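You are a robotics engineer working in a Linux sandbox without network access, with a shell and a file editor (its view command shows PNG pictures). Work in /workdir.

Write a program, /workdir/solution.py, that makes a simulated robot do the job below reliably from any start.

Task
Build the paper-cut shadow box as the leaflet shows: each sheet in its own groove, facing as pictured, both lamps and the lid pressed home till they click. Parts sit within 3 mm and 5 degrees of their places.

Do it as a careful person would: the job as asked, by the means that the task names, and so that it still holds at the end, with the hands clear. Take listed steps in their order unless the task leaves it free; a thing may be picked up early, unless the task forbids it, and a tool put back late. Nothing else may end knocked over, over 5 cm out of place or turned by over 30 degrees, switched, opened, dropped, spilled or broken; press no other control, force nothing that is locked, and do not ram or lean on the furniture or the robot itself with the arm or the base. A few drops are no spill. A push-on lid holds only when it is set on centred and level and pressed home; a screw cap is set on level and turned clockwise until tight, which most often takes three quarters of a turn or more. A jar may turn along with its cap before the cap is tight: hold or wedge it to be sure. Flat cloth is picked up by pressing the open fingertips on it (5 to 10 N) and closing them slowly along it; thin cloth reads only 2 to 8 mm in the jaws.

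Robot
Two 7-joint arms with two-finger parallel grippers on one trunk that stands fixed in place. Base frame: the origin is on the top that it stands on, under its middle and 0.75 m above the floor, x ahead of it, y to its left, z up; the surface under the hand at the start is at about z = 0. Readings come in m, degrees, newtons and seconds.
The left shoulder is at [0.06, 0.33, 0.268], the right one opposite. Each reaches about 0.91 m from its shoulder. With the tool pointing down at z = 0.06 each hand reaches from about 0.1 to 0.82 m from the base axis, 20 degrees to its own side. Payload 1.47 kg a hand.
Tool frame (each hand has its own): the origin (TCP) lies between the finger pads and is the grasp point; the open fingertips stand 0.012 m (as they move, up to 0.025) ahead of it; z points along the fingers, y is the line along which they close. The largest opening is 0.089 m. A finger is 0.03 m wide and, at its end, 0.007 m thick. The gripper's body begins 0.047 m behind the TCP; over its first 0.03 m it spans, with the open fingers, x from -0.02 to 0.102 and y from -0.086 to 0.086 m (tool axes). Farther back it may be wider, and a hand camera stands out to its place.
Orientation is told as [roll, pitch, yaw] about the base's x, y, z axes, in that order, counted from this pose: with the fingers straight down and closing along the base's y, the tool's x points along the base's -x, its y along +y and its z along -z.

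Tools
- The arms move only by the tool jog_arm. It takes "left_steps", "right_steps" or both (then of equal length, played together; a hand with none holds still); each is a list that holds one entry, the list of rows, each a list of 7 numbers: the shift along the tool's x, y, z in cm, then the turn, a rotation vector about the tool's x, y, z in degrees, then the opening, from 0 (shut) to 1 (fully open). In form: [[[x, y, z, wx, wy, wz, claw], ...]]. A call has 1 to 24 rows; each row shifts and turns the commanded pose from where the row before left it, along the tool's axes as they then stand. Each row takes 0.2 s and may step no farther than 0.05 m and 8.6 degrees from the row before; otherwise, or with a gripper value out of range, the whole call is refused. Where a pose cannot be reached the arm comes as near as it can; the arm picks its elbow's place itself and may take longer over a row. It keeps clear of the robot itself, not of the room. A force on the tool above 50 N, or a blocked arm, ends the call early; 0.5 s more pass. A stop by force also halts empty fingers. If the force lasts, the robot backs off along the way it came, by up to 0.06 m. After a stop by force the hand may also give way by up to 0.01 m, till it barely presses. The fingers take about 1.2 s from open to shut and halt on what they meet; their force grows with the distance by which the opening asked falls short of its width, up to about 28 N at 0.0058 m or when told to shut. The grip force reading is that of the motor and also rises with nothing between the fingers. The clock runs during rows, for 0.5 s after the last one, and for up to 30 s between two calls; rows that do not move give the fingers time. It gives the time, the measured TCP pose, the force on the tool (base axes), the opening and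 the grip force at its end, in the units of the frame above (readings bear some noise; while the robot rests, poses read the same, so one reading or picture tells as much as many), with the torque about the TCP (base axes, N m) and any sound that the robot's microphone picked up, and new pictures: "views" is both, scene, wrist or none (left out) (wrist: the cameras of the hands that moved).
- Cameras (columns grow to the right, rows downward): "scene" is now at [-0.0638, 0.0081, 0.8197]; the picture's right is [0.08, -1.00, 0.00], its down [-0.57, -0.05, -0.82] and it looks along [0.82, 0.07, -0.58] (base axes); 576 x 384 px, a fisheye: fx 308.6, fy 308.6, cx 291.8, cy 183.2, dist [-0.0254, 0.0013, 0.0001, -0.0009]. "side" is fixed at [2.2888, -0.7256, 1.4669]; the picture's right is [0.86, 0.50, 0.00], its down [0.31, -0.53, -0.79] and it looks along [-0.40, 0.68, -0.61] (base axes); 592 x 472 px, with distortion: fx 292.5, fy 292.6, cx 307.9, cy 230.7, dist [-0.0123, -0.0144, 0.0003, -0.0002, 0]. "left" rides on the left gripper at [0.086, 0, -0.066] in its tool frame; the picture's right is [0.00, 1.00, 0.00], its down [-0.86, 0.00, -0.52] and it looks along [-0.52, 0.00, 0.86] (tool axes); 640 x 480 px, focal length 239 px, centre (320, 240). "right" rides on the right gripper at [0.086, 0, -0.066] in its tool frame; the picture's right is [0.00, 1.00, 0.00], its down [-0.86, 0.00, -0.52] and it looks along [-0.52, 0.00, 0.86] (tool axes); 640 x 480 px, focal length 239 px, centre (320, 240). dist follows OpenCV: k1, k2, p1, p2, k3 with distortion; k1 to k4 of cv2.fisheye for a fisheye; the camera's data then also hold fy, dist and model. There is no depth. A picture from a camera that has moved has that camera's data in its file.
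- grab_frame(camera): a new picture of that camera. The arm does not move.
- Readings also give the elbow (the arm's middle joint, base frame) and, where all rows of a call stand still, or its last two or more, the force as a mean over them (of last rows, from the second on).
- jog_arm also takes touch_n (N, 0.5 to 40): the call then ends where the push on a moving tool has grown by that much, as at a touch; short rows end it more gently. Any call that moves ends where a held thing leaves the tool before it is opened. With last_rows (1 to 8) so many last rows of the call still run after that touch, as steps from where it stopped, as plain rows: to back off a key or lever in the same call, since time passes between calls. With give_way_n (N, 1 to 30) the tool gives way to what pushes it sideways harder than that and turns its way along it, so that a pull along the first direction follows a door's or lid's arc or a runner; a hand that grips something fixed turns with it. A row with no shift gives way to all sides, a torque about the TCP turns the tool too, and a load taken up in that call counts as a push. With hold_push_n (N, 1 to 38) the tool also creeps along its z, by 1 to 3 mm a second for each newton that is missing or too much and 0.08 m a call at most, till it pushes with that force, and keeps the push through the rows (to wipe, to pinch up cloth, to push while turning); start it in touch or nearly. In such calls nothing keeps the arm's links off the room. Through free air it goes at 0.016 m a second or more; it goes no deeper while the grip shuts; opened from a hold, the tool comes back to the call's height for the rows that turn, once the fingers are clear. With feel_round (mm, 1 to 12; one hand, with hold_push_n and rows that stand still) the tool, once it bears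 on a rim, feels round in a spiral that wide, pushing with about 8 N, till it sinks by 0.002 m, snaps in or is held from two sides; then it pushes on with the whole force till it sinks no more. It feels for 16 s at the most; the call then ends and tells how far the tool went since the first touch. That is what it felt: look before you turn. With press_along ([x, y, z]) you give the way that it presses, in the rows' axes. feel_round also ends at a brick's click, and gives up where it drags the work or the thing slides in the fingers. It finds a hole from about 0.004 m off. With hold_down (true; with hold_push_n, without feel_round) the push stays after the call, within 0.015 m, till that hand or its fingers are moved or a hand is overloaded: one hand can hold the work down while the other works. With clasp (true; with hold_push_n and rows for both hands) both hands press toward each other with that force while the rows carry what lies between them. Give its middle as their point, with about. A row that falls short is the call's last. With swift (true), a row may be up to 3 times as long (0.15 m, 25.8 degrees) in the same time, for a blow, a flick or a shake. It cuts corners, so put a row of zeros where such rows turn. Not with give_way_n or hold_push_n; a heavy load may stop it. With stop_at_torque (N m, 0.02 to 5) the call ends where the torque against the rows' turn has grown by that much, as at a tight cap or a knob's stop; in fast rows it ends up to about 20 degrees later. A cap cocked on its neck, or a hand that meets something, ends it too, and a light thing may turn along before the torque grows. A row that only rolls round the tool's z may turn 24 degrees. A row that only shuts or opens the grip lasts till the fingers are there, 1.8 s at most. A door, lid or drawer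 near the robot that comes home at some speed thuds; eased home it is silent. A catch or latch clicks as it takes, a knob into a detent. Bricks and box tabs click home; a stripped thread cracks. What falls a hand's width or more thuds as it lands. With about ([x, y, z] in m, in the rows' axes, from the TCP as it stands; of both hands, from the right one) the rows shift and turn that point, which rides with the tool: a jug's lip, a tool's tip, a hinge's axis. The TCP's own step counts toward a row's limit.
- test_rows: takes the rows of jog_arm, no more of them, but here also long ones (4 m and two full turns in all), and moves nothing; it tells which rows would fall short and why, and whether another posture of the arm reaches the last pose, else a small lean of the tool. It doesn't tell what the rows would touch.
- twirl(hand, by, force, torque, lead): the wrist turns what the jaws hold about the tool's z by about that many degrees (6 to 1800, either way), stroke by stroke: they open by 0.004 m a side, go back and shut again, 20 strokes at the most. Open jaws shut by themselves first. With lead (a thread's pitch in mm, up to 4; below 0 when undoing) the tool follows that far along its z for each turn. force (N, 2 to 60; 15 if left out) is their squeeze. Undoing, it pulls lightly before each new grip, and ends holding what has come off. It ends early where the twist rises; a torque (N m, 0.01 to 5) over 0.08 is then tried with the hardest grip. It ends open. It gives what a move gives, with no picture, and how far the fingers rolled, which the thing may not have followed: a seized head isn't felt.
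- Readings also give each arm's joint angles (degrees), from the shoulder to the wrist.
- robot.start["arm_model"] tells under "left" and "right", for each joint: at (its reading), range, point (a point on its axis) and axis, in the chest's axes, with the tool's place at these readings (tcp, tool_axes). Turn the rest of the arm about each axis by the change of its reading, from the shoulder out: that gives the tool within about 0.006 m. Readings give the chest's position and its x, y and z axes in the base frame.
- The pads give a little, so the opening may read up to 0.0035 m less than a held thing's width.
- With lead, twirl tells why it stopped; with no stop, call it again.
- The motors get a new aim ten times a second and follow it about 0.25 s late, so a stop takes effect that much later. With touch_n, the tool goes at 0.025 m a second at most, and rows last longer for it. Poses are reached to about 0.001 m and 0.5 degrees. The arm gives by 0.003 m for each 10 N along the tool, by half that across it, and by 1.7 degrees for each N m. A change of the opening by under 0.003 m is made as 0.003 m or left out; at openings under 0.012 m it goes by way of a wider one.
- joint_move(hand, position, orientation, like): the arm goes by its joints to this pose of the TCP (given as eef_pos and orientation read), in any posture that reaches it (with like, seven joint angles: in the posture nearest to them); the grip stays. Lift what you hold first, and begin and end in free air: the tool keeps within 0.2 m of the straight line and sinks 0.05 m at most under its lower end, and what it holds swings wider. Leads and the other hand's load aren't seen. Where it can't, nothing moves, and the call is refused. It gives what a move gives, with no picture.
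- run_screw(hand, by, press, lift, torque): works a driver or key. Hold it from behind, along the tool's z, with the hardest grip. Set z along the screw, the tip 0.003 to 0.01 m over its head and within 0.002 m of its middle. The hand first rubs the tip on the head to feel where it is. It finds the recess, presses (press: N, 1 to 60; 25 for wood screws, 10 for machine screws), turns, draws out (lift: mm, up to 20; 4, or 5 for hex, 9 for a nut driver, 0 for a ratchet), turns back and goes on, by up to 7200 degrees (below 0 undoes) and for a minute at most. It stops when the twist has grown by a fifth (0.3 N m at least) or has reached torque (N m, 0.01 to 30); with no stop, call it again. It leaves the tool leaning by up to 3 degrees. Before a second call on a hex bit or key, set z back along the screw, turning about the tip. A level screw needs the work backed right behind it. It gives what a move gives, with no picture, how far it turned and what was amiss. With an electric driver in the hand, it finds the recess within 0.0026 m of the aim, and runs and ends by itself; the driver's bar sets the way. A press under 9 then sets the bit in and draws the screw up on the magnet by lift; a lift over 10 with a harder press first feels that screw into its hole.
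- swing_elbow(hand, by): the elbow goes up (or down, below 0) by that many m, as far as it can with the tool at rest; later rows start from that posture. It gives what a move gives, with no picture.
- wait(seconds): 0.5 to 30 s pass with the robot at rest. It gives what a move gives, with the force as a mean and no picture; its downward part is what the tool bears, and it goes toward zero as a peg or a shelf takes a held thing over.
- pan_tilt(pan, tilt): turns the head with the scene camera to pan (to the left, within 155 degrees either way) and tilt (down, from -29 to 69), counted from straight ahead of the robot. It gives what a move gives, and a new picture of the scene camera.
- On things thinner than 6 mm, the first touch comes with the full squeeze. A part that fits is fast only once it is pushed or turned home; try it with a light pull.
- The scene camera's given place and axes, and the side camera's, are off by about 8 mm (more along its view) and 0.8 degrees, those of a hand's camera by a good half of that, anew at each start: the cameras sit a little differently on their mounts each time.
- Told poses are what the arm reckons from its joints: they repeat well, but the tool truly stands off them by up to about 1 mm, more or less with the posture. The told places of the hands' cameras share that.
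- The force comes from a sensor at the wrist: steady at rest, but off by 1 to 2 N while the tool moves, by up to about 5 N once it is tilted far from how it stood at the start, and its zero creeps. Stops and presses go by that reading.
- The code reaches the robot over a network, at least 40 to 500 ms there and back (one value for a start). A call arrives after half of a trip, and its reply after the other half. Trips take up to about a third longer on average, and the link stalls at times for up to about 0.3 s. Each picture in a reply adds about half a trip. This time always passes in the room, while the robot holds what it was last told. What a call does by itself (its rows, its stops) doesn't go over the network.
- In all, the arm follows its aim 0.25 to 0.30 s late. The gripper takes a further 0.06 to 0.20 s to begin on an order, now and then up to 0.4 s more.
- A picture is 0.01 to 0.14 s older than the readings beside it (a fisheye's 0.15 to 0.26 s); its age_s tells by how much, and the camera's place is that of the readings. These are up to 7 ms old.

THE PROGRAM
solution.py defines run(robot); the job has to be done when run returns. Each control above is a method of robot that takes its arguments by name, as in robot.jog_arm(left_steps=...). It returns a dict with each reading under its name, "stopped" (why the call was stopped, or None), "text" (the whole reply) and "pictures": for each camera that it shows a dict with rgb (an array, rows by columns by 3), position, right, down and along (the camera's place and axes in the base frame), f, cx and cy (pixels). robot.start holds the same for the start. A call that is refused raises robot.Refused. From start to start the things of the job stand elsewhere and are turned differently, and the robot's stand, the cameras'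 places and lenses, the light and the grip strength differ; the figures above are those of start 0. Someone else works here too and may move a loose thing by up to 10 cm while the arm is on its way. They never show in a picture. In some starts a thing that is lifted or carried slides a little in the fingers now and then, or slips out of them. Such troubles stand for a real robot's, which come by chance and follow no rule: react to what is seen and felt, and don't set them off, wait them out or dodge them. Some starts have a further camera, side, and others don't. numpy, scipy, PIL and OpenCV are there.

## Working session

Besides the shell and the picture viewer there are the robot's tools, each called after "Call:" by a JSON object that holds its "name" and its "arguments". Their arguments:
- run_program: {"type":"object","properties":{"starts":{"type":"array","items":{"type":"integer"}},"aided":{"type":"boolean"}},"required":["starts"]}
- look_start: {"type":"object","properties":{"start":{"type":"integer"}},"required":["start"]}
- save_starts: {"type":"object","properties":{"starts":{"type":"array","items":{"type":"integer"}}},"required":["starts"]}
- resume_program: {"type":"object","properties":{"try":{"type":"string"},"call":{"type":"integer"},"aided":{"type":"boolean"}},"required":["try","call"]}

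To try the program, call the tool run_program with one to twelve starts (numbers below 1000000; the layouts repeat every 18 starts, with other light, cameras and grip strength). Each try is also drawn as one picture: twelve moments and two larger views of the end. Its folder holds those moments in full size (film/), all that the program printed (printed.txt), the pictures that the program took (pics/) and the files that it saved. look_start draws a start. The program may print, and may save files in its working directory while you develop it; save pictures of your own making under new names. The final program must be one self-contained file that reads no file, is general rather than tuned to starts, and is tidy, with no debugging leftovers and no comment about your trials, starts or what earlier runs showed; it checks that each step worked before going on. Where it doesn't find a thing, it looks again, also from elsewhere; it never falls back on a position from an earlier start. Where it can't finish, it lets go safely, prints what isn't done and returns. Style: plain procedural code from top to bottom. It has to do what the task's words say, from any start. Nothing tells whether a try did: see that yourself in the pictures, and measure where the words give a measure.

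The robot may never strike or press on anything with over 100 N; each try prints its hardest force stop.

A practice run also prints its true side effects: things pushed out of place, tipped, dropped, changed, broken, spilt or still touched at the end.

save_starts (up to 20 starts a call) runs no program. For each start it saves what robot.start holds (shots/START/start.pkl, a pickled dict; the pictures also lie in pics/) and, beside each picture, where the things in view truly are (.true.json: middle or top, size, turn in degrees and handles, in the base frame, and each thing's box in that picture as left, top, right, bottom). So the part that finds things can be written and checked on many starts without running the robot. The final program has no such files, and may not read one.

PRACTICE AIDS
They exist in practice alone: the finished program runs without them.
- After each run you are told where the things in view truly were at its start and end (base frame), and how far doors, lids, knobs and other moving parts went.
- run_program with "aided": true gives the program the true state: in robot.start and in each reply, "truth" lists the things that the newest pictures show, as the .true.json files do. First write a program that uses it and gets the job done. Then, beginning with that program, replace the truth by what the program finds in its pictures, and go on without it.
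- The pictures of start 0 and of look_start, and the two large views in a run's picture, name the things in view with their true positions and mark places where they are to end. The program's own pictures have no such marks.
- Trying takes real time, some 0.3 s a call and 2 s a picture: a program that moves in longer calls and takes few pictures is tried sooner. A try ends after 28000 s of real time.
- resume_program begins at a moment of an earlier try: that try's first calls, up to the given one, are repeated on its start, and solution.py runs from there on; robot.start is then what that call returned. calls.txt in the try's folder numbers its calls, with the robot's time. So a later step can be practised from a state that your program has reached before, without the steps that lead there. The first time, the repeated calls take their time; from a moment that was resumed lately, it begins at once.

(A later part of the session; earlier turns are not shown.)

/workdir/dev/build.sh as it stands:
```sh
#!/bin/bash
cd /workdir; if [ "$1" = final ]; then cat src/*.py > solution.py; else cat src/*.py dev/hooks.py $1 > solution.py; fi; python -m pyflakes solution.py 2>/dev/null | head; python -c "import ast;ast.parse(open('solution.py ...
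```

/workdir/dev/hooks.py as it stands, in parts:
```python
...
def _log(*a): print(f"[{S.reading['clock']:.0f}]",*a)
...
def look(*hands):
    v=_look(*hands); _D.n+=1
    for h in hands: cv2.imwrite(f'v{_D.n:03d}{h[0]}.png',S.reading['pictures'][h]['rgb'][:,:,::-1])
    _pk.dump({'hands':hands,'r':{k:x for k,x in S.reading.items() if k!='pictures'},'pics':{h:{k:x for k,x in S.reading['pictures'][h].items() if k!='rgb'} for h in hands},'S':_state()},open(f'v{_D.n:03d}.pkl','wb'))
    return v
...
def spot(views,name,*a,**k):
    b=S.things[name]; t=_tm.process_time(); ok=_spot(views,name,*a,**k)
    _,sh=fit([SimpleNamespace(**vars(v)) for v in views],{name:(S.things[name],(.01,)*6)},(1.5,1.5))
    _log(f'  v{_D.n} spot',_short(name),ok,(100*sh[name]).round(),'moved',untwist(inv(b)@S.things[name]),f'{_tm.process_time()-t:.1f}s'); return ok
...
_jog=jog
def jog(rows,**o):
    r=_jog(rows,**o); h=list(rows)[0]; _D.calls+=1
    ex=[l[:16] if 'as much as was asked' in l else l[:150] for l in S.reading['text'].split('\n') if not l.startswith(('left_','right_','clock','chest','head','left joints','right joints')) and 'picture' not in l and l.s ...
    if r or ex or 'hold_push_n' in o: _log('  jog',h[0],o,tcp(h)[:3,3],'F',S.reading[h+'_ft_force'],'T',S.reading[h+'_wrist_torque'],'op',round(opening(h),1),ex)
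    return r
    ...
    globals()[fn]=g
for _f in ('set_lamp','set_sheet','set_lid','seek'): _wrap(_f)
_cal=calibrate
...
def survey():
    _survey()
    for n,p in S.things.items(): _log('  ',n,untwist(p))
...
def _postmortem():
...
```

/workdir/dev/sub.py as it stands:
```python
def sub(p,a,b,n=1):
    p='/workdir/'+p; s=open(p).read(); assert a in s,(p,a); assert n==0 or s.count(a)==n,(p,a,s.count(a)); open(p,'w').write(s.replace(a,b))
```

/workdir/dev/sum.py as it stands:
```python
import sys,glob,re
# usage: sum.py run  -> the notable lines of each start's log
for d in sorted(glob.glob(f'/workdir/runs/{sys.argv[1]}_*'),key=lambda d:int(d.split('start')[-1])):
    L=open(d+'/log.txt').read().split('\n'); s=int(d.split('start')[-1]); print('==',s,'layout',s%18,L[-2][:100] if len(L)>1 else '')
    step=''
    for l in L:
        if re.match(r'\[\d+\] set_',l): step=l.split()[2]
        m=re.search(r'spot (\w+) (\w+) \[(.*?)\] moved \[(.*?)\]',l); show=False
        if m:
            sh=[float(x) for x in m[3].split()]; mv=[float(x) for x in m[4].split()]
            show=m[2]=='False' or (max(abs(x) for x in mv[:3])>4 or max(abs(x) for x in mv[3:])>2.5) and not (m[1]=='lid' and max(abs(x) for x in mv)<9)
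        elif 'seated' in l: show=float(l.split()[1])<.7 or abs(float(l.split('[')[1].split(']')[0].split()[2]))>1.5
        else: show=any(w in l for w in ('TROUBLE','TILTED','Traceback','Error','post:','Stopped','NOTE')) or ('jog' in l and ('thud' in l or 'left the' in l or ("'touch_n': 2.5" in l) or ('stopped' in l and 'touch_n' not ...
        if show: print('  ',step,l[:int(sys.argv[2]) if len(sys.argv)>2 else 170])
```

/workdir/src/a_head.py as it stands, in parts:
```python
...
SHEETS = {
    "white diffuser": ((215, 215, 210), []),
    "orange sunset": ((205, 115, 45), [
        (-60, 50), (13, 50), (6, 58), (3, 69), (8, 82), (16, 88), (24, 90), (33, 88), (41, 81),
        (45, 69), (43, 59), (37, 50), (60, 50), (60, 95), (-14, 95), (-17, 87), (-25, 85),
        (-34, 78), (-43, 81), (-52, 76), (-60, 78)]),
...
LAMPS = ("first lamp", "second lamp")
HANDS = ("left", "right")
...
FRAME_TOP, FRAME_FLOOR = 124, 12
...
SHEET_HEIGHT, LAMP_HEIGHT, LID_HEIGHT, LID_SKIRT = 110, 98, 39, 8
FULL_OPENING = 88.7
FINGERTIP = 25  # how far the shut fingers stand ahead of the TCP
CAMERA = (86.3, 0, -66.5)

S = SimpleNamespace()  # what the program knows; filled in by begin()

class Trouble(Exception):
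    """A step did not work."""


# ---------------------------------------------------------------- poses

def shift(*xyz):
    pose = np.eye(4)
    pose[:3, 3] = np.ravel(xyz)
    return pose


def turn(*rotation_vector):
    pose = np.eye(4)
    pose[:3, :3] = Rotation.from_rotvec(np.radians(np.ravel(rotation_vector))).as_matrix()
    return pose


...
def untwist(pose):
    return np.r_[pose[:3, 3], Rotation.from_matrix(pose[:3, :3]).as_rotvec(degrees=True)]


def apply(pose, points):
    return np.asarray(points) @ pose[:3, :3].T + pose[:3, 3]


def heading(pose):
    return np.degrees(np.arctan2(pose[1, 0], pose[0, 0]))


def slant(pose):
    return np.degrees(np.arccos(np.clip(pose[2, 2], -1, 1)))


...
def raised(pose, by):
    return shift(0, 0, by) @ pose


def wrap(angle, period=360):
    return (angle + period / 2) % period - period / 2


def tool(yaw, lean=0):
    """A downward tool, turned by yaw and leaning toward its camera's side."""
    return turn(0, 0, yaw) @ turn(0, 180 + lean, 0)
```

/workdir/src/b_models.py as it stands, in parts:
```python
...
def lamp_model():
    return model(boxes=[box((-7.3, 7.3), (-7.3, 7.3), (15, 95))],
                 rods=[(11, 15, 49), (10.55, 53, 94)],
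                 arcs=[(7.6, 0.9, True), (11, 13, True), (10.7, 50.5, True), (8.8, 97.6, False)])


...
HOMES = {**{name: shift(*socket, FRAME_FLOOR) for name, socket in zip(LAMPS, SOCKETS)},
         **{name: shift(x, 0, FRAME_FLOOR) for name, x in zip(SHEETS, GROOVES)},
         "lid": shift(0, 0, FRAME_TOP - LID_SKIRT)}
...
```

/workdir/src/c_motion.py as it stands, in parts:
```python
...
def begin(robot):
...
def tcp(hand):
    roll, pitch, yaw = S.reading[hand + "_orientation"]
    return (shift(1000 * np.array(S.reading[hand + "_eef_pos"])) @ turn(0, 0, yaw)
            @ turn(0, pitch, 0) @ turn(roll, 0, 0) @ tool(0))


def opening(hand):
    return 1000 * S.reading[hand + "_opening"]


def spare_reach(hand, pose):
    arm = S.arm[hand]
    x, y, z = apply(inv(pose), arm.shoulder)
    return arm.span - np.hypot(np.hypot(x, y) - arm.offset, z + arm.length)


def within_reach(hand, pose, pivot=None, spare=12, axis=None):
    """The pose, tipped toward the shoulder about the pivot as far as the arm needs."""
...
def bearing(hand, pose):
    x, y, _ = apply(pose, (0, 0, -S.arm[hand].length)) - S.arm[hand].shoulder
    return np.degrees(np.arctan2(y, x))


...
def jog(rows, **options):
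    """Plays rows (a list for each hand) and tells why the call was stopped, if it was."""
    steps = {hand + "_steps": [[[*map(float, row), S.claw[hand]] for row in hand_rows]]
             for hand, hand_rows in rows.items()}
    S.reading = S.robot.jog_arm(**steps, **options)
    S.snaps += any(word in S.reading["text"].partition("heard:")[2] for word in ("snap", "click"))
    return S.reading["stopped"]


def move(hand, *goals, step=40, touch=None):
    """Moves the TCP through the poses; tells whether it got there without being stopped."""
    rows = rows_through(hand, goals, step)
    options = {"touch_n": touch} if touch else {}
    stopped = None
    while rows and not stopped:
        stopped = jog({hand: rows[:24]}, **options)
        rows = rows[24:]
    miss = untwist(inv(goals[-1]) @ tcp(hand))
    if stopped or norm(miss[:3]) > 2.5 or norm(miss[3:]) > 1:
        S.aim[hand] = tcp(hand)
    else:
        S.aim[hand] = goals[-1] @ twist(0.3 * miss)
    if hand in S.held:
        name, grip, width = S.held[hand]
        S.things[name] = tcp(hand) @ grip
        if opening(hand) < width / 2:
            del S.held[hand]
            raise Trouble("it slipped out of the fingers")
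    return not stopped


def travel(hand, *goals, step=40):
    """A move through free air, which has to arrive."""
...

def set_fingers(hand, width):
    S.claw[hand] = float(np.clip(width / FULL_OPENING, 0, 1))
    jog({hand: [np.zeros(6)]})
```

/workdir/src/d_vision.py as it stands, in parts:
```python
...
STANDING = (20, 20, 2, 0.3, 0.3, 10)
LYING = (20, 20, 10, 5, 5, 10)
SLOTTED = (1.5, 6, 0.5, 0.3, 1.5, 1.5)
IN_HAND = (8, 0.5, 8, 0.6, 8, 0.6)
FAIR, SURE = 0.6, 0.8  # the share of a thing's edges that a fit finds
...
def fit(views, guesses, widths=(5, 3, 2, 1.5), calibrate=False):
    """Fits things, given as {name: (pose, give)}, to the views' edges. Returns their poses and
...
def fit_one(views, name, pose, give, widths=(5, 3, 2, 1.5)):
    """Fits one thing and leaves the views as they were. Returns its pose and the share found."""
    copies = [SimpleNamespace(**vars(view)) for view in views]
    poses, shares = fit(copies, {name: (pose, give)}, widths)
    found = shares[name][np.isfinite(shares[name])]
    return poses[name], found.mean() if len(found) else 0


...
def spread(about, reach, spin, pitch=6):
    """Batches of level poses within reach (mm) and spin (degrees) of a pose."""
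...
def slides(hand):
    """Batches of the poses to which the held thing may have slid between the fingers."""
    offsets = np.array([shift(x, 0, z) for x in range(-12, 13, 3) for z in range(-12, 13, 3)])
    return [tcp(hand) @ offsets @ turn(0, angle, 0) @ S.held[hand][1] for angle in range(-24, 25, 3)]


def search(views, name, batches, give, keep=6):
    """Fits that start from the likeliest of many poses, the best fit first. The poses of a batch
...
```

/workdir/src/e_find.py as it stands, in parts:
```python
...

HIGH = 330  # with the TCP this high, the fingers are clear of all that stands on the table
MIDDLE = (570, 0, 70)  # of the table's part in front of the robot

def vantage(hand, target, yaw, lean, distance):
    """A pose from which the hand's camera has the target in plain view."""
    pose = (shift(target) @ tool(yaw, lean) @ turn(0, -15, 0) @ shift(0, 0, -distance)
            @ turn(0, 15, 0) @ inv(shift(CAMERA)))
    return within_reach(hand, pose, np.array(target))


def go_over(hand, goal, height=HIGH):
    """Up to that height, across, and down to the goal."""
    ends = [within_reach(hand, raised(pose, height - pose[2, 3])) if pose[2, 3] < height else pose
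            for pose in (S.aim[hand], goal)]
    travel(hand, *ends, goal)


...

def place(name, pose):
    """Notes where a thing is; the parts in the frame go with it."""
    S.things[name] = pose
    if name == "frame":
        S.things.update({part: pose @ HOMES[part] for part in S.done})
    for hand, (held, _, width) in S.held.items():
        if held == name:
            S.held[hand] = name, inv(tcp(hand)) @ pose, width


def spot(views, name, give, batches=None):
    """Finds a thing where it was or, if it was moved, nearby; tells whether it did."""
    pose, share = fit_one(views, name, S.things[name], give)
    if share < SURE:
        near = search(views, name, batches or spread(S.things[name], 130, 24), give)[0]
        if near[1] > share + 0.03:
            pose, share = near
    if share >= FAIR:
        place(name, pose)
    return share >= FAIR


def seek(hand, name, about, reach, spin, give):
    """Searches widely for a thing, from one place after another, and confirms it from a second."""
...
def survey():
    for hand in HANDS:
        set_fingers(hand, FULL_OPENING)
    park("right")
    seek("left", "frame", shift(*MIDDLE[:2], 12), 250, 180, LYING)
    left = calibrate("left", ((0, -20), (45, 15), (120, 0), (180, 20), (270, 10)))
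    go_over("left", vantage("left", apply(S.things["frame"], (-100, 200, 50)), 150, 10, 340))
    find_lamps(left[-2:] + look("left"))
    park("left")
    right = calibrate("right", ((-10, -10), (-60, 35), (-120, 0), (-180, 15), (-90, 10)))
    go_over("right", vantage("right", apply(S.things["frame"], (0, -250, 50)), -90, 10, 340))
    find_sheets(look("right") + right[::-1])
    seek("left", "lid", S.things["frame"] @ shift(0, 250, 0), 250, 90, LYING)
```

```bash
cd /workdir/dev; python - <<'E'
from sub import sub
sub('src/b_models.py',"(7.6, 0.9, True), (11, 13, True), ","(7.6, 0.9, True), ")
sub('src/c_motion.py','''    S.reading = S.robot.jog_arm(**steps, **options)
    S.snaps += any(word in S.reading["text"].partition("heard:")[2] for word in ("snap", "click"))
    return S.reading["stopped"]
''','''    return note(S.robot.jog_arm(**steps, **options))
''')
sub('src/c_motion.py','''def jog(rows''','''def note(reading):
    S.reading = reading
    S.snaps += any(word in reading["text"].partition("heard:")[2] for word in ("snap", "click"))
    return reading["stopped"]


def jog(rows''')
sub('src/c_motion.py','''def set_fingers(''','''def above(hand, pose, height):
    return within_reach(hand, raised(pose, height - pose[2, 3])) if pose[2, 3] < height else pose


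def untangle(hand):
    """Near the shoulder the first and third joints wind up against each other; undoes that."""
    joints = list(S.reading[hand + "_joint angles"])
    if abs(joints[2]) < 50:
        return
    travel(hand, above(hand, S.aim[hand], HIGH))
    first = bearing(hand, tcp(hand)) * (-1 if hand == "left" else 1)
    joints[:3] = first, joints[1] * np.cos(np.radians(joints[0] - first)), 0
    try:
        note(S.robot.joint_move(
            hand=hand, position=S.reading[hand + "_eef_pos"],
            orientation=S.reading[hand + "_orientation"], like=[float(angle) for angle in joints]))
    except S.robot.Refused:
        return
    S.aim[hand] = tcp(hand)


def go_over(hand, goal, height=HIGH):
    """Up to that height, across, and down to the goal."""
    if hand not in S.held:
        untangle(hand)
    travel(hand, above(hand, S.aim[hand], height), above(hand, goal, height))
    if hand not in S.held:
        untangle(hand)
    if norm(S.aim[hand] - goal) > 2:
        travel(hand, goal)


def park(hand):
    side = 1 if hand == "left" else -1
    go_over(hand, shift(480, 370 * side, HIGH) @ tool(90 * side))


def set_fingers(''')
sub('src/c_motion.py','''def set_fingers(hand, width):
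    S.claw[hand] = float(np.clip(width / FULL_OPENING, 0, 1))
    jog({hand: [np.zeros(6)]})
''','''def set_fingers(hand, width):
    claw = float(np.clip(width / FULL_OPENING, 0, 1))
    if claw != S.claw[hand]:
        S.claw[hand] = claw
        jog({hand: [np.zeros(6)]})
''')
sub('src/a_head.py','''CAMERA = (86.3, 0, -66.5)
''','''CAMERA = (86.3, 0, -66.5)
HIGH = 330  # with the TCP this high, the fingers are clear of all that stands on the table
''')
s=open('/workdir/src/e_find.py').read()
a=s.index('def go_over'); b=s.index('def place(')
s=s[:a]+s[b:]
s=s.replace("HIGH = 330  # with the TCP this high, the fingers are clear of all that stands on the table\n","")
open('/workdir/src/e_find.py','w').write(s)
sub('src/e_find.py','''        near = search(views, name, batches or spread(S.things[name], 130, 24), give)[0]
        if near[1] > share + 0.03:
            pose, share = near
''','''        others = [at[:3, 3] for thing, at in S.things.items() if thing != name and thing in LAMPS]
        for near, better in search(views, name, batches or spread(S.things[name], 130, 24), give):
            if better > share + 0.07 and all(norm(near[:3, 3] - at) > 20 for at in others):
                pose, share = near, better
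''')
sub('src/e_find.py','''    seek("left", "lid", S.things["frame"] @ shift(0, 250, 0), 250, 90, LYING)
''','''    seek("left", "lid", S.things["frame"] @ shift(0, 250, 0), 250, 90, LYING)
    S.stores = {name: S.things[name] for name in HOMES}
''')
E
cat > ../src/f_job.py <<'E'
# ---------------------------------------------------------------- handling the parts

def centred(name, grip):
    """The jaws put the part's axis, or a sheet's whole plane, midway between them."""
    grip = grip.copy()
    if name in SHEETS:
        normal = grip[:3, 0]
        grip[:3, :3] = (turn(np.degrees(np.cross(normal, (0, np.sign(normal[1]), 0)))) @ grip)[:3, :3]
    else:
        axis = grip[:3, 2]
        grip[:3, :3] = (turn(np.degrees(np.cross(axis, axis * (1, 0, 1)))) @ grip)[:3, :3]
    grip[1, 3] = 0
    return grip


def take(hand, name, pose, thickness):
    """Goes straight on to the pose and grips."""
    back, width = S.aim[hand], opening(hand)
    if not move(hand, pose, step=5, touch=5):
        move(hand, back)
        raise Trouble("the fingers met something on the way to it")
    set_fingers(hand, 0)
    jog({hand: [np.zeros(6)] * 2})
    if not 0.6 * thickness < opening(hand) < thickness + 2:
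        set_fingers(hand, width)
        move(hand, back)
        raise Trouble("the fingers did not get it")
    S.held[hand] = name, centred(name, inv(tcp(hand)) @ S.things[name]), opening(hand)


def holding(hand, pose):
    """The pose of the TCP that puts the held thing at that pose of the frame's axes."""
    return S.things["frame"] @ pose @ inv(S.held[hand][1])


def release(hand, width):
    del S.held[hand]
    set_fingers(hand, width)
    jog({hand: [np.zeros(6)] * 2})


def inspect(hand, watcher=None):
    """Finds the frame anew and, with the other hand's camera to help, the held part."""
    name, grip, _ = S.held[hand]
    views = look(hand, watcher) if watcher else look(hand)
    if not spot(views, "frame", STANDING):
        raise Lost("frame")
    if not watcher:
        return
    place(name, tcp(hand) @ centred(name, grip))
    fit(views, {"frame": (S.things["frame"], STANDING)}, (2, 1.5))
    if not spot(views, name, IN_HAND, slides(hand)):
        raise Trouble("it is not to be seen between the fingers")
    poses, _ = fit(views, {"frame": (S.things["frame"], STANDING), name: (S.things[name], IN_HAND)},
                   (3, 2, 1.5, 1.5))
    for thing, pose in poses.items():
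        place(thing, pose)


def line_up(hand, goal, tolerance, watcher=None):
    """Brings the held part to a goal in the frame's axes, by sight."""
    name = S.held[hand][0]
    for _ in range(4):
        pose = within_reach(hand, holding(hand, goal), apply(S.things["frame"], goal[:3, 3]), 3)
        travel(hand, pose)
        inspect(hand, watcher)
        miss = untwist(inv(S.things["frame"] @ goal) @ S.things[name])
        if norm(miss[:2]) < tolerance and abs(miss[2]) < 3 and slant(inv(pose) @ holding(hand, goal)) < 90:
            if abs(miss[5]) < tolerance and norm(untwist(inv(pose) @ holding(hand, goal))[3:]) < 2 or spare_reach(hand, pose) < 6:
                return


def click_in(hand, name, height, width):
    """Sets the part down, lets go, and presses on its top with the shut fingertips till it clicks."""
    snaps, home = S.snaps, S.things["frame"] @ HOMES[name]
    move(hand, holding(hand, raised(HOMES[name], -2)), step=2, touch=4)
    if (inv(home) @ S.things[name])[2, 3] > 4.5:
        raise Trouble("it stands on a rim")
    release(hand, width)
    top = apply(home, (0, 0, height + FINGERTIP + 1))
    pose = shift(top) @ tool(heading(tcp(hand)) + 180)
    travel(hand, raised(tcp(hand), 10), raised(pose, 8))
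    for _ in range(2):
        if S.snaps > snaps:
            return
        set_fingers(hand, 0)
        move(hand, raised(pose, -4), step=2, touch=3)
        for force in (12, 18, 24, 31, 38):
            if S.snaps == snaps:
                jog({hand: [np.zeros(6)] * 8}, hold_push_n=force, give_way_n=2)
        jog({hand: [(0, 0, -1, 0, 0, 0)] * 4 + [np.zeros(6)]})
        S.aim[hand] = tcp(hand)
        travel(hand, raised(pose, 15))
    if S.snaps == snaps:
        raise Trouble("it did not click")


def watch_from(hand):
    """The right hand watches the frame from its side, the left hand from behind it."""
    pose = S.things["frame"] @ (shift(-20, -250, 200) @ tool(-90, 65) if hand == "right" else
                                shift(-240, 0, 320) @ tool(0, -30) @ inv(shift(CAMERA)))
    pose = within_reach(hand, pose)
    if norm((S.aim[hand] - pose)[:3, 3]) > 20:
        go_over(hand, pose)
    set_fingers(hand, FULL_OPENING)


def fetch_lamp(name):
    grasp = shift(0, 0, LAMP_HEIGHT - 4) @ tool(180)
    set_fingers("left", 45)
    go_over("left", raised(S.things[name] @ grasp, 50), 240)
    if not spot(look("left"), name, STANDING, spread(S.things[name], 130, 0, 4)):
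        raise Lost(name)
    travel("left", raised(S.things[name] @ grasp, 35))
    take("left", name, S.things[name] @ grasp, 21)


def insert_lamp(name):
    home = HOMES[name]
    over = raised(home, FRAME_TOP)
    go_over("left", within_reach("left", holding("left", over)), 245)
    line_up("left", over, 3, "right")
    if not move("left", holding("left", raised(home, 30)), step=5, touch=4):
        raise Trouble("it met something in the frame")
    line_up("left", raised(home, 20), 0.8)
    click_in("left", name, LAMP_HEIGHT, 27)


def sheet_grasp(name):
    """The TCP in a sheet's axes, leaning no more than the arm needs to reach the groove."""
    for lean in (25, 30, 35, 40, 45):
        depth = 20 - 15 * np.sin(np.radians(lean))
        grasp = shift(0, 0, SHEET_HEIGHT - depth) @ tool(-90, lean) @ shift(0, 0, -FINGERTIP)
        if spare_reach("right", S.things["frame"] @ raised(HOMES[name], FRAME_TOP) @ grasp) > 12:
            break
    return grasp


def fetch_sheet(name):
    hand, grasp = "right", sheet_grasp(name)
    set_fingers(hand, 20)
    go_over(hand, within_reach(hand, raised(S.things[name] @ shift(-35, 0, 0) @ grasp, 55)), 220)
    watch_from("left")
    if not spot(look(hand), name, SLOTTED, spread(S.things[name], 20, 0, 3)):
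        raise Lost(name)
    tip = apply(S.things[name] @ grasp, (0, 0, FINGERTIP))
    pose = within_reach(hand, S.things[name] @ grasp, tip, 6, S.things[name][:3, 1])
    travel(hand, within_reach(hand, raised(pose, 30), spare=3))
    take(hand, name, pose, 2.6)
    beside = holding(hand, shift(0, -220, FRAME_TOP) @ HOMES[name])
    travel(hand, within_reach(hand, raised(pose, 35), spare=3),
           within_reach(hand, raised(pose, FRAME_TOP + 12)), within_reach(hand, beside))


def insert_sheet(name):
    hand, home = "right", HOMES[name]
    over = raised(home, FRAME_TOP - FRAME_FLOOR + 8)
    watch_from("left")
    line_up(hand, over, 0.8, "left")
    if not move(hand, holding(hand, raised(over, -22)), step=2, touch=2.5):
        raise Trouble("it did not enter its groove")
    # The opening fingers would push the sheet behind, so they let go just above its top edge.
    tips = apply(inv(S.held[hand][1]), [(x, 0, FINGERTIP) for x in (-15, 15)])
    last = holding(hand, raised(home, max(2, SHEET_HEIGHT - tips[:, 2].min())))
    if not move(hand, last, step=5, touch=4):
        raise Trouble("it stuck in its groove")
    release(hand, 12)
    travel(hand, raised(last, 10), within_reach(hand, raised(last, 70)))
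    views = look(hand, "left")
    spot(views, "frame", STANDING)
    fit(views, {"frame": (S.things["frame"], STANDING)}, (2, 1.5))
    pose, share = fit_one(views, name, S.things["frame"] @ home, (0.3, 0.5, 1, 0.5, 0.1, 0.1), (3, 2, 1.5))
    print("   seated", round(share, 2), untwist(inv(S.things["frame"] @ home) @ pose))
    if share < FAIR:
        raise Lost(name)


def fetch_lid(name):
    hand = "left"
    set_fingers(hand, 55)
    away = (S.things[name] - S.things["frame"])[:2, 3]
    yaw = np.degrees(np.arctan2(away[1], away[0])) + 180
    go_over(hand, vantage(hand, apply(S.things[name], (0, 0, 14)), yaw, 0, 270), 260)
    views = look(hand)
    if not spot(views, name, LYING, spread(S.things[name], 130, 90)):
        raise Lost(name)
    grasp = shift(0, 0, LID_HEIGHT + 1) @ tool(yaw - heading(S.things[name]))
    go_over(hand, within_reach(hand, raised(S.things[name] @ grasp, 60)), 200)
    before = S.things[name]
    if not spot(look(hand) + views, name, LYING) or norm((S.things[name] - before)[:3, 3]) > 15:
        raise Trouble("it was moved")
    travel(hand, raised(S.things[name] @ grasp, 35))
    take(hand, name, S.things[name] @ grasp, 26)


def insert_lid(name):
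    hand = "left"
    over = raised(HOMES[name], LID_SKIRT + 12)
    end = holding(hand, over)
    if abs(wrap(heading(end) - bearing(hand, end) - 45)) > 90:
        place(name, S.things[name] @ turn(0, 0, 180))
    go_over(hand, within_reach(hand, holding(hand, over)), 205)
    line_up(hand, over, 1.2, "right")
    click_in(hand, name, LID_HEIGHT, 45)


def install(name):
    hand, fetch, insert = (("right", fetch_sheet, insert_sheet) if name in SHEETS else
                           ("left", fetch_lamp, insert_lamp) if name in LAMPS else
                           ("left", fetch_lid, insert_lid))
    for _ in range(8):
        try:
            if hand == "left":
                watch_from("right")
            if hand not in S.held:
                fetch(name)
            insert(name)
            S.done.append(name)
            return place("frame", S.things["frame"])
        except Lost as lost:
            print(f"Looking for the {lost}.")
            _postmortem()
            raise
        except Trouble as trouble:
            print(f"The {name}: {trouble}.")
            if hand in S.held:
                move(hand, above(hand, tcp(hand), 245 if name != "lid" else 205), step=20)
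    raise Trouble(f"the {name} would not go in")


def run(robot):
    begin(robot)
    try:
        survey()
        for name in HOMES:
            install(name)
    except (Trouble, robot.Refused) as trouble:
        print("Stopped:", trouble)
    missing = [name for name in HOMES if name not in S.done]
    print("Not done: " + ", ".join(missing) if missing else "The shadow box is built.")
    if not missing:
        for hand in HANDS:
            park(hand)
E
python - <<'E'
from sub import sub
sub('src/a_head.py','''    """A step did not work."""
''','''    """A step did not work."""


class Lost(Trouble):
    """The thing that it names is not where it was."""
''')
sub('src/c_motion.py','raise Trouble("it slipped out of the fingers")','raise Lost(name)')
sub('src/d_vision.py','IN_HAND = (8, 0.5, 8, 0.6, 8, 0.6)','IN_HAND = (8, 0.5, 8, 0.15, 8, 0.3)')
sub('dev/hooks.py',"('set_lamp','set_sheet','set_lid','seek')","('fetch_lamp','fetch_sheet','fetch_lid','insert_lamp','insert_sheet','insert_lid','seek')")
sub('dev/sum.py',"r'\\[\\d+\\] set_'","r'\\[\\d+\\] (fetch|insert)_'")
E
cat >> hooks.py <<'E'
_unt=untangle
def untangle(hand):
    a=np.round(S.reading[hand+'_joint angles']); p=tcp(hand); _unt(hand); b=np.round(S.reading[hand+'_joint angles'])
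    if abs(a[2])>=50: _log('  untangle',hand,a,'->',b,(tcp(hand)-p)[:3,3])
E
./build.sh
```

```text
1108 solution.py
```

Call:
{"name": "run_program", "arguments": {"starts": [1,2,7,11,12,14,15,16,17,25,35,45], "aided": true}}

```text
start 1: the program ran to its end; ended at 324 s after 163 calls; force stops 0; side effects: none; picture: runs/018_start1/film.png
truly, at the start (base frame, m): grooved frame middle [0.51, 0.051, 0.074], turned 93.0 degrees; gold-edged pane middle [0.559, -0.187, 0.067], turned 93.0 degrees; black fir cutout middle [0.469, -0.192, 0.067], turned 93.0 degrees; blue boat cutout middle [0.649, -0.182, 0.067], turned 93.0 degrees; green hill cutout middle [0.424, -0.195, 0.067], turned 93.0 degrees; purple mountain cutout middle [0.604, -0.184, 0.067], turned 93.0 degrees; orange sunset cutout middle [0.514, -0.19, 0.067], turned 93.0 degrees; white diffuser middle [0.379, -0.197, 0.067], turned 93.0 degrees; battery lamp middle [0.379, 0.233, 0.061], turned 93.0 degrees; battery lamp middle [0.374, 0.323, 0.061], turned 93.0 degrees; oak lid middle [0.555, 0.278, 0.031], turned -90.0 degrees; leaflet middle [0.187, 0.016, 0.133], turned 94.0 degrees; shadow box board middle [0.5, 0.05, 0.021], turned 93.0 degrees
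truly, at the end (base frame, m): grooved frame middle [0.511, 0.05, 0.074], turned 93.0 degrees; gold-edged pane middle [0.559, -0.187, 0.067], turned 93.0 degrees; black fir cutout middle [0.469, -0.192, 0.067], turned 93.0 degrees; blue boat cutout middle [0.649, -0.182, 0.067], turned 93.0 degrees; green hill cutout middle [0.424, -0.195, 0.067], turned 93.0 degrees; purple mountain cutout middle [0.602, -0.184, 0.067], turned 93.0 degrees; orange sunset cutout middle [0.504, 0.049, 0.079], turned 93.0 degrees; white diffuser middle [0.492, 0.048, 0.079], turned 93.0 degrees; battery lamp middle [0.469, 0.012, 0.073], turned 93.0 degrees; battery lamp middle [0.465, 0.084, 0.073], turned 93.0 degrees; oak lid middle [0.555, 0.278, 0.031], turned -90.0 degrees
Not done: purple mountain, green hill, blue boat, black fir, gold pane, lid

start 2: the simulator could not run this start; take another

start 7: the program ran to its end; ended at 510 s after 258 calls; force stops 0; side effects: none; picture: runs/018_start7/film.png
truly, at the start (base frame, m): grooved frame middle [0.61, -0.049, 0.074], turned 93.0 degrees; gold-edged pane middle [0.659, -0.287, 0.067], turned 93.0 degrees; black fir cutout middle [0.569, -0.292, 0.067], turned 93.0 degrees; blue boat cutout middle [0.749, -0.282, 0.067], turned 93.0 degrees; green hill cutout middle [0.524, -0.295, 0.067], turned 93.0 degrees; purple mountain cutout middle [0.704, -0.284, 0.067], turned 93.0 degrees; orange sunset cutout middle [0.614, -0.289, 0.067], turned 93.0 degrees; white diffuser middle [0.479, -0.297, 0.067], turned 93.0 degrees; battery lamp middle [0.479, 0.134, 0.061], turned 93.0 degrees; battery lamp middle [0.474, 0.223, 0.061], turned 93.0 degrees; oak lid middle [0.623, 0.168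, 0.031], turned -6.0 degrees; tied bouquet middle [0.137, -0.722, 0.221], turned 90.0 degrees; glass jar middle [0.153, -0.715, 0.079], turned 90.0 degrees; leaflet middle [0.279, -0.051, 0.133], turned 94.0 degrees
truly, at the end (base frame, m): grooved frame middle [0.61, -0.049, 0.074], turned 93.0 degrees; gold-edged pane middle [0.668, -0.046, 0.079], turned 93.0 degrees; black fir cutout middle [0.656, -0.046, 0.079], turned 93.0 degrees; blue boat cutout middle [0.642, -0.047, 0.079], turned 93.0 degrees; green hill cutout middle [0.629, -0.049, 0.079], turned 93.0 degrees; purple mountain cutout middle [0.616, -0.049, 0.079], turned 93.0 degrees; orange sunset cutout middle [0.604, -0.05, 0.079], turned 93.0 degrees; white diffuser middle [0.59, -0.05, 0.079], turned 93.0 degrees; battery lamp middle [0.564, -0.016, 0.073], turned 93.0 degrees; oak lid middle [0.61, -0.049, 0.148], turned -87.0 degrees; leaflet middle [0.279, -0.051, 0.133], turned 94.0 degrees
The shadow box is built.

start 11: the program ran to its end; ended at 528 s after 257 calls; force stops 0; side effects: none; picture: runs/018_start11/film.png
truly, at the start (base frame, m): grooved frame middle [0.56, -0.049, 0.074], turned 93.0 degrees; gold-edged pane middle [0.609, -0.287, 0.067], turned 93.0 degrees; black fir cutout middle [0.519, -0.292, 0.067], turned 93.0 degrees; blue boat cutout middle [0.699, -0.282, 0.067], turned 93.0 degrees; green hill cutout middle [0.474, -0.295, 0.067], turned 93.0 degrees; purple mountain cutout middle [0.654, -0.284, 0.067], turned 93.0 degrees; orange sunset cutout middle [0.564, -0.289, 0.067], turned 93.0 degrees; white diffuser middle [0.429, -0.297, 0.067], turned 93.0 degrees; battery lamp middle [0.429, 0.134, 0.061], turned 93.0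 degrees; battery lamp middle [0.424, 0.223, 0.061], turned 93.0 degrees; oak lid middle [0.648, 0.222, 0.031], turned -76.0 degrees; leaflet middle [0.211, 0.021, 0.133], turned 98.0 degrees; shadow box board middle [0.55, -0.05, 0.021], turned 93.0 degrees
truly, at the end (base frame, m): grooved frame middle [0.561, -0.049, 0.074], turned 93.0 degrees; gold-edged pane middle [0.619, -0.045, 0.079], turned 94.0 degrees; black fir cutout middle [0.606, -0.046, 0.079], turned 93.0 degrees; blue boat cutout middle [0.593, -0.046, 0.079], turned 93.0 degrees; green hill cutout middle [0.58, -0.047, 0.079], turned 93.0 degrees; purple mountain cutout middle [0.567, -0.048, 0.079], turned 93.0 degrees; orange sunset cutout middle [0.554, -0.05, 0.079], turned 93.0 degrees; white diffuser middle [0.541, -0.051, 0.079], turned 93.0 degrees; battery lamp middle [0.515, -0.016, 0.073], turned 93.0 degrees; oak lid middle [0.561, -0.049, 0.148], turned -87.0 degrees; shadow box board middle [0.55, -0.05, 0.021], turned 93.0 degrees
The shadow box is built.

start 12: the program ran to its end; ended at 377 s after 186 calls; force stops 0; side effects: none; picture: runs/018_start12/film.png
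truly, at the start (base frame, m): grooved frame middle [0.56, 0.051, 0.074], turned 93.0 degrees; gold-edged pane middle [0.609, -0.187, 0.067], turned 93.0 degrees; black fir cutout middle [0.519, -0.192, 0.067], turned 93.0 degrees; blue boat cutout middle [0.699, -0.182, 0.067], turned 93.0 degrees; green hill cutout middle [0.474, -0.195, 0.067], turned 93.0 degrees; purple mountain cutout middle [0.654, -0.184, 0.067], turned 93.0 degrees; orange sunset cutout middle [0.564, -0.189, 0.067], turned 93.0 degrees; white diffuser middle [0.429, -0.197, 0.067], turned 93.0 degrees; battery lamp middle [0.429, 0.234, 0.061], turned 93.0 degrees; battery lamp middle [0.424, 0.323, 0.061], turned 93.0 degrees; oak lid middle [0.572, 0.303, 0.031], turned -37.0 degrees; leaflet middle [0.242, -0.034, 0.133], turned 93.0 degrees; shadow box board middle [0.55, 0.05, 0.021], turned 93.0 degrees
truly, at the end (base frame, m): grooved frame middle [0.561, 0.051, 0.074], turned 93.0 degrees; gold-edged pane middle [0.609, -0.187, 0.067], turned 93.0 degrees; black fir cutout middle [0.519, -0.192, 0.067], turned 93.0 degrees; blue boat cutout middle [0.699, -0.182, 0.067], turned 93.0 degrees; green hill cutout middle [0.475, -0.193, 0.067], turned 93.0 degrees; purple mountain cutout middle [0.567, 0.051, 0.079], turned 93.0 degrees; orange sunset cutout middle [0.555, 0.051, 0.079], turned 93.0 degrees; white diffuser middle [0.541, 0.049, 0.079], turned 93.0 degrees; battery lamp middle [0.519, 0.012, 0.073], turned 93.0 degrees; battery lamp middle [0.515, 0.084, 0.073], turned 93.0 degrees; oak lid middle [0.572, 0.303, 0.031], turned -37.0 degrees
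Not done: green hill, blue boat, black fir, gold pane, lid

start 14: the simulator could not run this start; take another

start 15: the program ran to its end; ended at 573 s after 252 calls; force stops 0; side effects: none; picture: runs/018_start15/film.png
truly, at the start (base frame, m): grooved frame middle [0.51, 0.001, 0.074], turned 93.0 degrees; gold-edged pane middle [0.559, -0.237, 0.067], turned 93.0 degrees; black fir cutout middle [0.469, -0.242, 0.067], turned 93.0 degrees; blue boat cutout middle [0.649, -0.232, 0.067], turned 93.0 degrees; green hill cutout middle [0.424, -0.245, 0.067], turned 93.0 degrees; purple mountain cutout middle [0.604, -0.234, 0.067], turned 93.0 degrees; orange sunset cutout middle [0.514, -0.239, 0.067], turned 93.0 degrees; white diffuser middle [0.379, -0.247, 0.067], turned 93.0 degrees; battery lamp middle [0.379, 0.184, 0.061], turned 93.0 degrees; battery lamp middle [0.374, 0.273, 0.061], turned 93.0 degrees; oak lid middle [0.513, 0.254, 0.031], turned 103.0 degrees; leaflet middle [0.193, -0.025, 0.133], turned 91.0 degrees; shadow box board middle [0.5, 0.0, 0.021], turned 93.0 degrees
truly, at the end (base frame, m): grooved frame middle [0.51, 0.001, 0.074], turned 93.0 degrees; gold-edged pane middle [0.568, 0.003, 0.079], turned 93.0 degrees; black fir cutout middle [0.555, 0.002, 0.079], turned 93.0 degrees; blue boat cutout middle [0.542, 0.002, 0.079], turned 93.0 degrees; green hill cutout middle [0.529, 0.001, 0.079], turned 93.0 degrees; purple mountain cutout middle [0.516, 0.001, 0.079], turned 93.0 degrees; orange sunset cutout middle [0.503, 0.0, 0.079], turned 93.0 degrees; white diffuser middle [0.49, 0.0, 0.079], turned 93.0 degrees; battery lamp middle [0.468, -0.038, 0.073], turned 93.0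 degrees; battery lamp middle [0.464, 0.034, 0.073], turned 93.0 degrees; oak lid middle [0.51, 0.001, 0.148], turned 93.0 degrees
The shadow box is built.

start 16: the program ran to its end; ended at 461 s after 236 calls; force stops 0; side effects: none; picture: runs/018_start16/film.png
truly, at the start (base frame, m): grooved frame middle [0.61, 0.001, 0.074], turned 93.0 degrees; gold-edged pane middle [0.659, -0.237, 0.067], turned 93.0 degrees; black fir cutout middle [0.569, -0.242, 0.067], turned 93.0 degrees; blue boat cutout middle [0.749, -0.232, 0.067], turned 93.0 degrees; green hill cutout middle [0.524, -0.245, 0.067], turned 93.0 degrees; purple mountain cutout middle [0.704, -0.234, 0.067], turned 93.0 degrees; orange sunset cutout middle [0.614, -0.24, 0.067], turned 93.0 degrees; white diffuser middle [0.479, -0.247, 0.067], turned 93.0 degrees; battery lamp middle [0.479, 0.183, 0.061], turned 93.0 degrees; battery lamp middle [0.474, 0.273, 0.061], turned 93.0 degrees; oak lid middle [0.663, 0.234, 0.031], turned -132.0 degrees; tied bouquet middle [0.137, -0.672, 0.221], turned 90.0 degrees; leaflet middle [0.275, 0.065, 0.133], turned 93.0 degrees; glass jar middle [0.153, -0.665, 0.079], turned 90.0 degrees; shadow box board middle [0.6, 0.0, 0.021], turned 93.0 degrees
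truly, at the end (base frame, m): grooved frame middle [0.61, 0.0, 0.074], turned 93.0 degrees; gold-edged pane middle [0.659, -0.24, 0.067], turned 93.0 degrees; black fir cutout middle [0.655, 0.003, 0.079], turned 94.0 degrees; blue boat cutout middle [0.643, 0.003, 0.079], turned 93.0 degrees; green hill cutout middle [0.63, 0.001, 0.079], turned 93.0 degrees; purple mountain cutout middle [0.617, 0.001, 0.079], turned 93.0 degrees; orange sunset cutout middle [0.603, -0.001, 0.079], turned 93.0 degrees; white diffuser middle [0.591, -0.002, 0.079], turned 93.0 degrees; battery lamp middle [0.569, -0.038, 0.073], turned 101.0 degrees; battery lamp middle [0.564, 0.034, 0.073], turned 93.0 degrees; oak lid middle [0.663, 0.234, 0.031], turned -132.0 degrees; leaflet middle [0.275, 0.065, 0.133], turned 93.0 degrees; tied bouquet middle [0.137, -0.672, 0.221], turned 90.0 degrees
Not done: gold pane, lid

start 17: the program ran to its end; ended at 571 s after 264 calls; force stops 0; side effects: none; picture: runs/018_start17/film.png
truly, at the start (base frame, m): grooved frame middle [0.66, 0.001, 0.074], turned 93.0 degrees; gold-edged pane middle [0.709, -0.237, 0.067], turned 93.0 degrees; black fir cutout middle [0.619, -0.242, 0.067], turned 93.0 degrees; blue boat cutout middle [0.799, -0.232, 0.067], turned 93.0 degrees; green hill cutout middle [0.574, -0.245, 0.067], turned 93.0 degrees; purple mountain cutout middle [0.754, -0.234, 0.067], turned 93.0 degrees; orange sunset cutout middle [0.664, -0.24, 0.067], turned 93.0 degrees; white diffuser middle [0.529, -0.247, 0.067], turned 93.0 degrees; battery lamp middle [0.529, 0.183, 0.061], turned 93.0 degrees; battery lamp middle [0.524, 0.273, 0.061], turned 93.0 degrees; oak lid middle [0.687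, 0.238, 0.031], turned 127.0 degrees; leaflet middle [0.32, 0.084, 0.133], turned 100.0 degrees; shadow box board middle [0.65, 0.0, 0.021], turned 93.0 degrees
truly, at the end (base frame, m): grooved frame middle [0.66, 0.0, 0.074], turned 93.0 degrees; gold-edged pane middle [0.717, 0.003, 0.079], turned 93.0 degrees; black fir cutout middle [0.705, 0.002, 0.079], turned 93.0 degrees; blue boat cutout middle [0.692, 0.002, 0.079], turned 93.0 degrees; green hill cutout middle [0.678, 0.001, 0.079], turned 93.0 degrees; purple mountain cutout middle [0.666, 0.001, 0.079], turned 93.0 degrees; orange sunset cutout middle [0.653, -0.001, 0.079], turned 93.0 degrees; white diffuser middle [0.64, -0.001, 0.079], turned 93.0 degrees; battery lamp middle [0.617, -0.038, 0.073], turned 93.0 degrees; battery lamp middle [0.614, 0.034, 0.073], turned 93.0 degrees; oak lid middle [0.66, 0.0, 0.147], turned 93.0 degrees; leaflet middle [0.32, 0.084, 0.133], turned 100.0 degrees; tied bouquet middle [0.187, -0.672, 0.221], turned 90.0 degrees
The shadow box is built.

start 25: the program ran to its end; ended at 574 s after 251 calls; force stops 0; side effects: none; picture: runs/018_start25/film.png
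truly, at the start (base frame, m): grooved frame middle [0.61, -0.049, 0.074], turned 93.0 degrees; gold-edged pane middle [0.659, -0.287, 0.067], turned 93.0 degrees; black fir cutout middle [0.569, -0.292, 0.067], turned 93.0 degrees; blue boat cutout middle [0.749, -0.282, 0.067], turned 93.0 degrees; green hill cutout middle [0.524, -0.295, 0.067], turned 93.0 degrees; purple mountain cutout middle [0.704, -0.284, 0.067], turned 93.0 degrees; orange sunset cutout middle [0.614, -0.289, 0.067], turned 93.0 degrees; white diffuser middle [0.479, -0.297, 0.067], turned 93.0 degrees; battery lamp middle [0.479, 0.134, 0.061], turned 93.0 degrees; battery lamp middle [0.474, 0.223, 0.061], turned 93.0 degrees; oak lid middle [0.623, 0.168, 0.031], turned -6.0 degrees; leaflet middle [0.28, -0.05, 0.133], turned 94.0 degrees; shadow box board middle [0.6, -0.05, 0.021], turned 93.0 degrees
truly, at the end (base frame, m): grooved frame middle [0.611, -0.049, 0.074], turned 93.0 degrees; gold-edged pane middle [0.669, -0.047, 0.079], turned 93.0 degrees; black fir cutout middle [0.656, -0.046, 0.079], turned 93.0 degrees; blue boat cutout middle [0.643, -0.048, 0.079], turned 93.0 degrees; green hill cutout middle [0.63, -0.049, 0.079], turned 93.0 degrees; purple mountain cutout middle [0.617, -0.049, 0.079], turned 94.0 degrees; orange sunset cutout middle [0.603, -0.05, 0.079], turned 93.0 degrees; white diffuser middle [0.591, -0.05, 0.079], turned 93.0 degrees; battery lamp middle [0.569, -0.088, 0.073], turned 93.0 degrees; battery lamp middle [0.565, -0.016, 0.073], turned 93.0 degrees; oak lid middle [0.611, -0.049, 0.148], turned -86.0 degrees; leaflet middle [0.28, -0.05, 0.133], turned 94.0 degrees
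The shadow box is built.

start 35: the simulator could not run this start; take another

start 45: the program ran to its end; ended at 153 s after 73 calls; force stops 0; side effects: none; picture: runs/018_start45/film.png
truly, at the start (base frame, m): grooved frame middle [0.51, 0.051, 0.074], turned 93.0 degrees; gold-edged pane middle [0.559, -0.187, 0.067], turned 93.0 degrees; black fir cutout middle [0.469, -0.192, 0.067], turned 93.0 degrees; blue boat cutout middle [0.649, -0.182, 0.067], turned 93.0 degrees; green hill cutout middle [0.424, -0.195, 0.067], turned 93.0 degrees; purple mountain cutout middle [0.604, -0.184, 0.067], turned 93.0 degrees; orange sunset cutout middle [0.514, -0.19, 0.067], turned 93.0 degrees; white diffuser middle [0.379, -0.197, 0.067], turned 93.0 degrees; battery lamp middle [0.379, 0.233, 0.061], turned 93.0 degrees; battery lamp middle [0.374, 0.323, 0.061], turned 93.0 degrees; oak lid middle [0.546, 0.288, 0.031], turned 93.0 degrees; leaflet middle [0.178, -0.014, 0.133], turned 86.0 degrees; shadow box board middle [0.5, 0.05, 0.021], turned 93.0 degrees
truly, at the end (base frame, m): grooved frame middle [0.51, 0.051, 0.074], turned 93.0 degrees; gold-edged pane middle [0.559, -0.187, 0.067], turned 93.0 degrees; black fir cutout middle [0.469, -0.192, 0.067], turned 93.0 degrees; blue boat cutout middle [0.649, -0.182, 0.067], turned 93.0 degrees; green hill cutout middle [0.424, -0.195, 0.067], turned 93.0 degrees; purple mountain cutout middle [0.604, -0.184, 0.067], turned 93.0 degrees; orange sunset cutout middle [0.514, -0.19, 0.067], turned 93.0 degrees; white diffuser middle [0.379, -0.197, 0.067], turned 93.0 degrees; battery lamp middle [0.379, 0.233, 0.061], turned 93.0 degrees; battery lamp middle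 [0.374, 0.323, 0.061], turned 93.0 degrees; oak lid middle [0.546, 0.288, 0.031], turned 93.0 degrees
Not done: first lamp, second lamp, white diffuser, orange sunset, purple mountain, green hill, blue boat, black fir, gold pane, lid
```

```bash
cd /workdir; python dev/sum.py 018 150; grep -h untangle runs/018_start{7,17}/log.txt | cut -c1-150
```

```text
== 1 layout 1 Not done: purple mountain, green hill, blue boat, black fir, gold pane, lid
   purple [281]   jog r {} [ 604.3 -195.2  249. ] F [-0.6, 0.5, -0.3] T [-0.04, -0.07, -0.03] op 0.0 ['stopped in row 4 (right hand): the held thing left the to
   purple [281]   TROUBLE in fetch_sheet : purple mountain
   purple [281] post: tcp [379.5  43.1 317.4] [ 604.3 -195.2  249. ] {}
   purple [324]   TILTED purple mountain cutout [0.602, -0.184, 0.067] 93.0 2 [0.012, 0.122]
   purple Stopped: purple mountain
[40]   untangle left [103.  29. -75.  91.  19.  64.  28.] -> [ 51.  12.  -8.  91. -14.  63.  48.] [0.  0.  0.1]
[473]   untangle left [ 55.  33. -53.  80.  26.  80.  89.] -> [ 23.  25.  -7.  68.   3.  88. 102.] [-0.5 -0.6 69.4]
[5]   untangle right [ 103.  -27.  -86.   99.  -27.   84. -160.] -> [ -70.    6.   73.   98.   -6.   80. -176.] [-0.4  0.7 11.2]
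[12]   untangle right [ -80.  -28.   60.  111.   24.   84. -116.] -> [-22. -11.  14. 112.   3.  79. -98.] [ 0.2  0.3 -0.4]
[38]   untangle left [ 89.  23. -64.  91.  12.  61.  26.] -> [ 52.  13. -17.  90.  -9.  61.  39.] [ 0.4 -1.1 -0.2]
[420]   untangle right [ -50.   21.   50.  106.   21.   65. -104.] -> [ -17.   12.   11.   91.   32.   84. -104.] [  0.7  -1.3 110. ]Traceback (most recent call last):
  File "/workdir/dev/sum.py", line 4, in <module>
    L=open(d+'/log.txt').read().split('\n'); s=int(d.split('start')[-1]); print('==',s,'layout',s%18,L[-2][:100] if len(L)>1 else '')
      ~~~~^^^^^^^^^^^^^^
FileNotFoundError: [Errno 2] No such file or directory: '/workdir/runs/018_start2/log.txt'
```

```bash
cd /workdir; ls runs/018_start2 runs/018_start14 runs/018_start35 | head -20; sed -i "s#^    L=open#    if not glob.glob(d+'/log.txt'): print('== no log',d); continue\n    L=open#" dev/sum.py; python dev/sum.py 018 170; free -g | head -2; df -h /workdir | tail -1; du -sh runs
```

```text
runs/018_start14:
pics
printed.txt
solution.py
v001.pkl
v001l.png
v002.pkl
v002l.png
v003.pkl
v003l.png
v004.pkl
v004l.png
v005.pkl
v005l.png
v006.pkl
v006l.png
v007.pkl
v007l.png
v008.pkl
v008r.png
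== 1 layout 1 Not done: purple mountain, green hill, blue boat, black fir, gold pane, lid
   purple [281]   jog r {} [ 604.3 -195.2  249. ] F [-0.6, 0.5, -0.3] T [-0.04, -0.07, -0.03] op 0.0 ['stopped in row 4 (right hand): the held thing left the tool; the commanded po
   purple [281]   TROUBLE in fetch_sheet : purple mountain
   purple [281] post: tcp [379.5  43.1 317.4] [ 604.3 -195.2  249. ] {}
   purple [324]   TILTED purple mountain cutout [0.602, -0.184, 0.067] 93.0 2 [0.012, 0.122]
   purple Stopped: purple mountain
== no log /workdir/runs/018_start2
== 7 layout 7 The shadow box is built.
== 11 layout 11 The shadow box is built.
== 12 layout 12 Not done: green hill, blue boat, black fir, gold pane, lid
   green [332]   jog r {} [ 474.1 -205.2  264. ] F [0.1, -0.2, -0.3] T [0.07, -0.02, -0.01] op 0.0 ['stopped in row 5 (right hand): the held thing left the tool; the commanded pos
   green [332]   TROUBLE in fetch_sheet : green hill
   green [332] post: tcp [428.5  42.8 317. ] [ 474.1 -205.2  264. ] {}
   green Stopped: green hill
== no log /workdir/runs/018_start14
== 15 layout 15 The shadow box is built.
== 16 layout 16 Not done: gold pane, lid
   gold [418]   jog r {} [ 659.2 -248.4  241.9] F [0.2, -0.1, -0.4] T [0.02, 0.06, 0.0] op 0.0 ['stopped in row 4 (right hand): the held thing left the tool; the commanded pose i
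   gold [418]   TROUBLE in fetch_sheet : gold pane
   gold [418] post: tcp [478.5  -6.1 317.1] [ 659.2 -248.4  241.9] {}
   gold Stopped: gold pane
== 17 layout 17 The shadow box is built.
   white [214]   jog l {} [591.9  25.  329.3] F [-0.3, 0.4, 0.0] T [-0.07, -0.05, -0.01] op 0.0 ['left hand out of reach, approached as far as the arm can: row 12 (row 12: the arm
   white [215]   jog l {} [590.8  24.3 328.1] F [-0.3, 0.1, 0.0] T [-0.02, -0.06, 0.0] op 0.0 ['left hand out of reach, approached as far as the arm can: row 1 (row 1: the arm is 
== 25 layout 7 The shadow box is built.
== no log /workdir/runs/018_start35
== 45 layout 9 Not done: first lamp, second lamp, white diffuser, orange sunset, purple mountain, green hill, blue 
   first [95]   v15 spot first True [100.] moved [-138.8   64.4   -0.6   -0.3   -0.1    0. ] 0.2s
   first [106]   TROUBLE in fetch_lamp : the fingers did not get it
   first [111]   v16 spot first False [3.] moved [ 0. -0.  0.  0.  0.  0.] 0.2s
   first [111]   TROUBLE in fetch_lamp : first lamp
   first [111] post: tcp [236.4 290.2 156.4] [ 503.2 -199.9  210.9] {}
   first Stopped: first lamp
               total        used        free      shared  buff/cache   available
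Mem:               3           0           3           0           0           3
/dev/vda        252G  3.9G   78G   5% /
1.9G	runs
```

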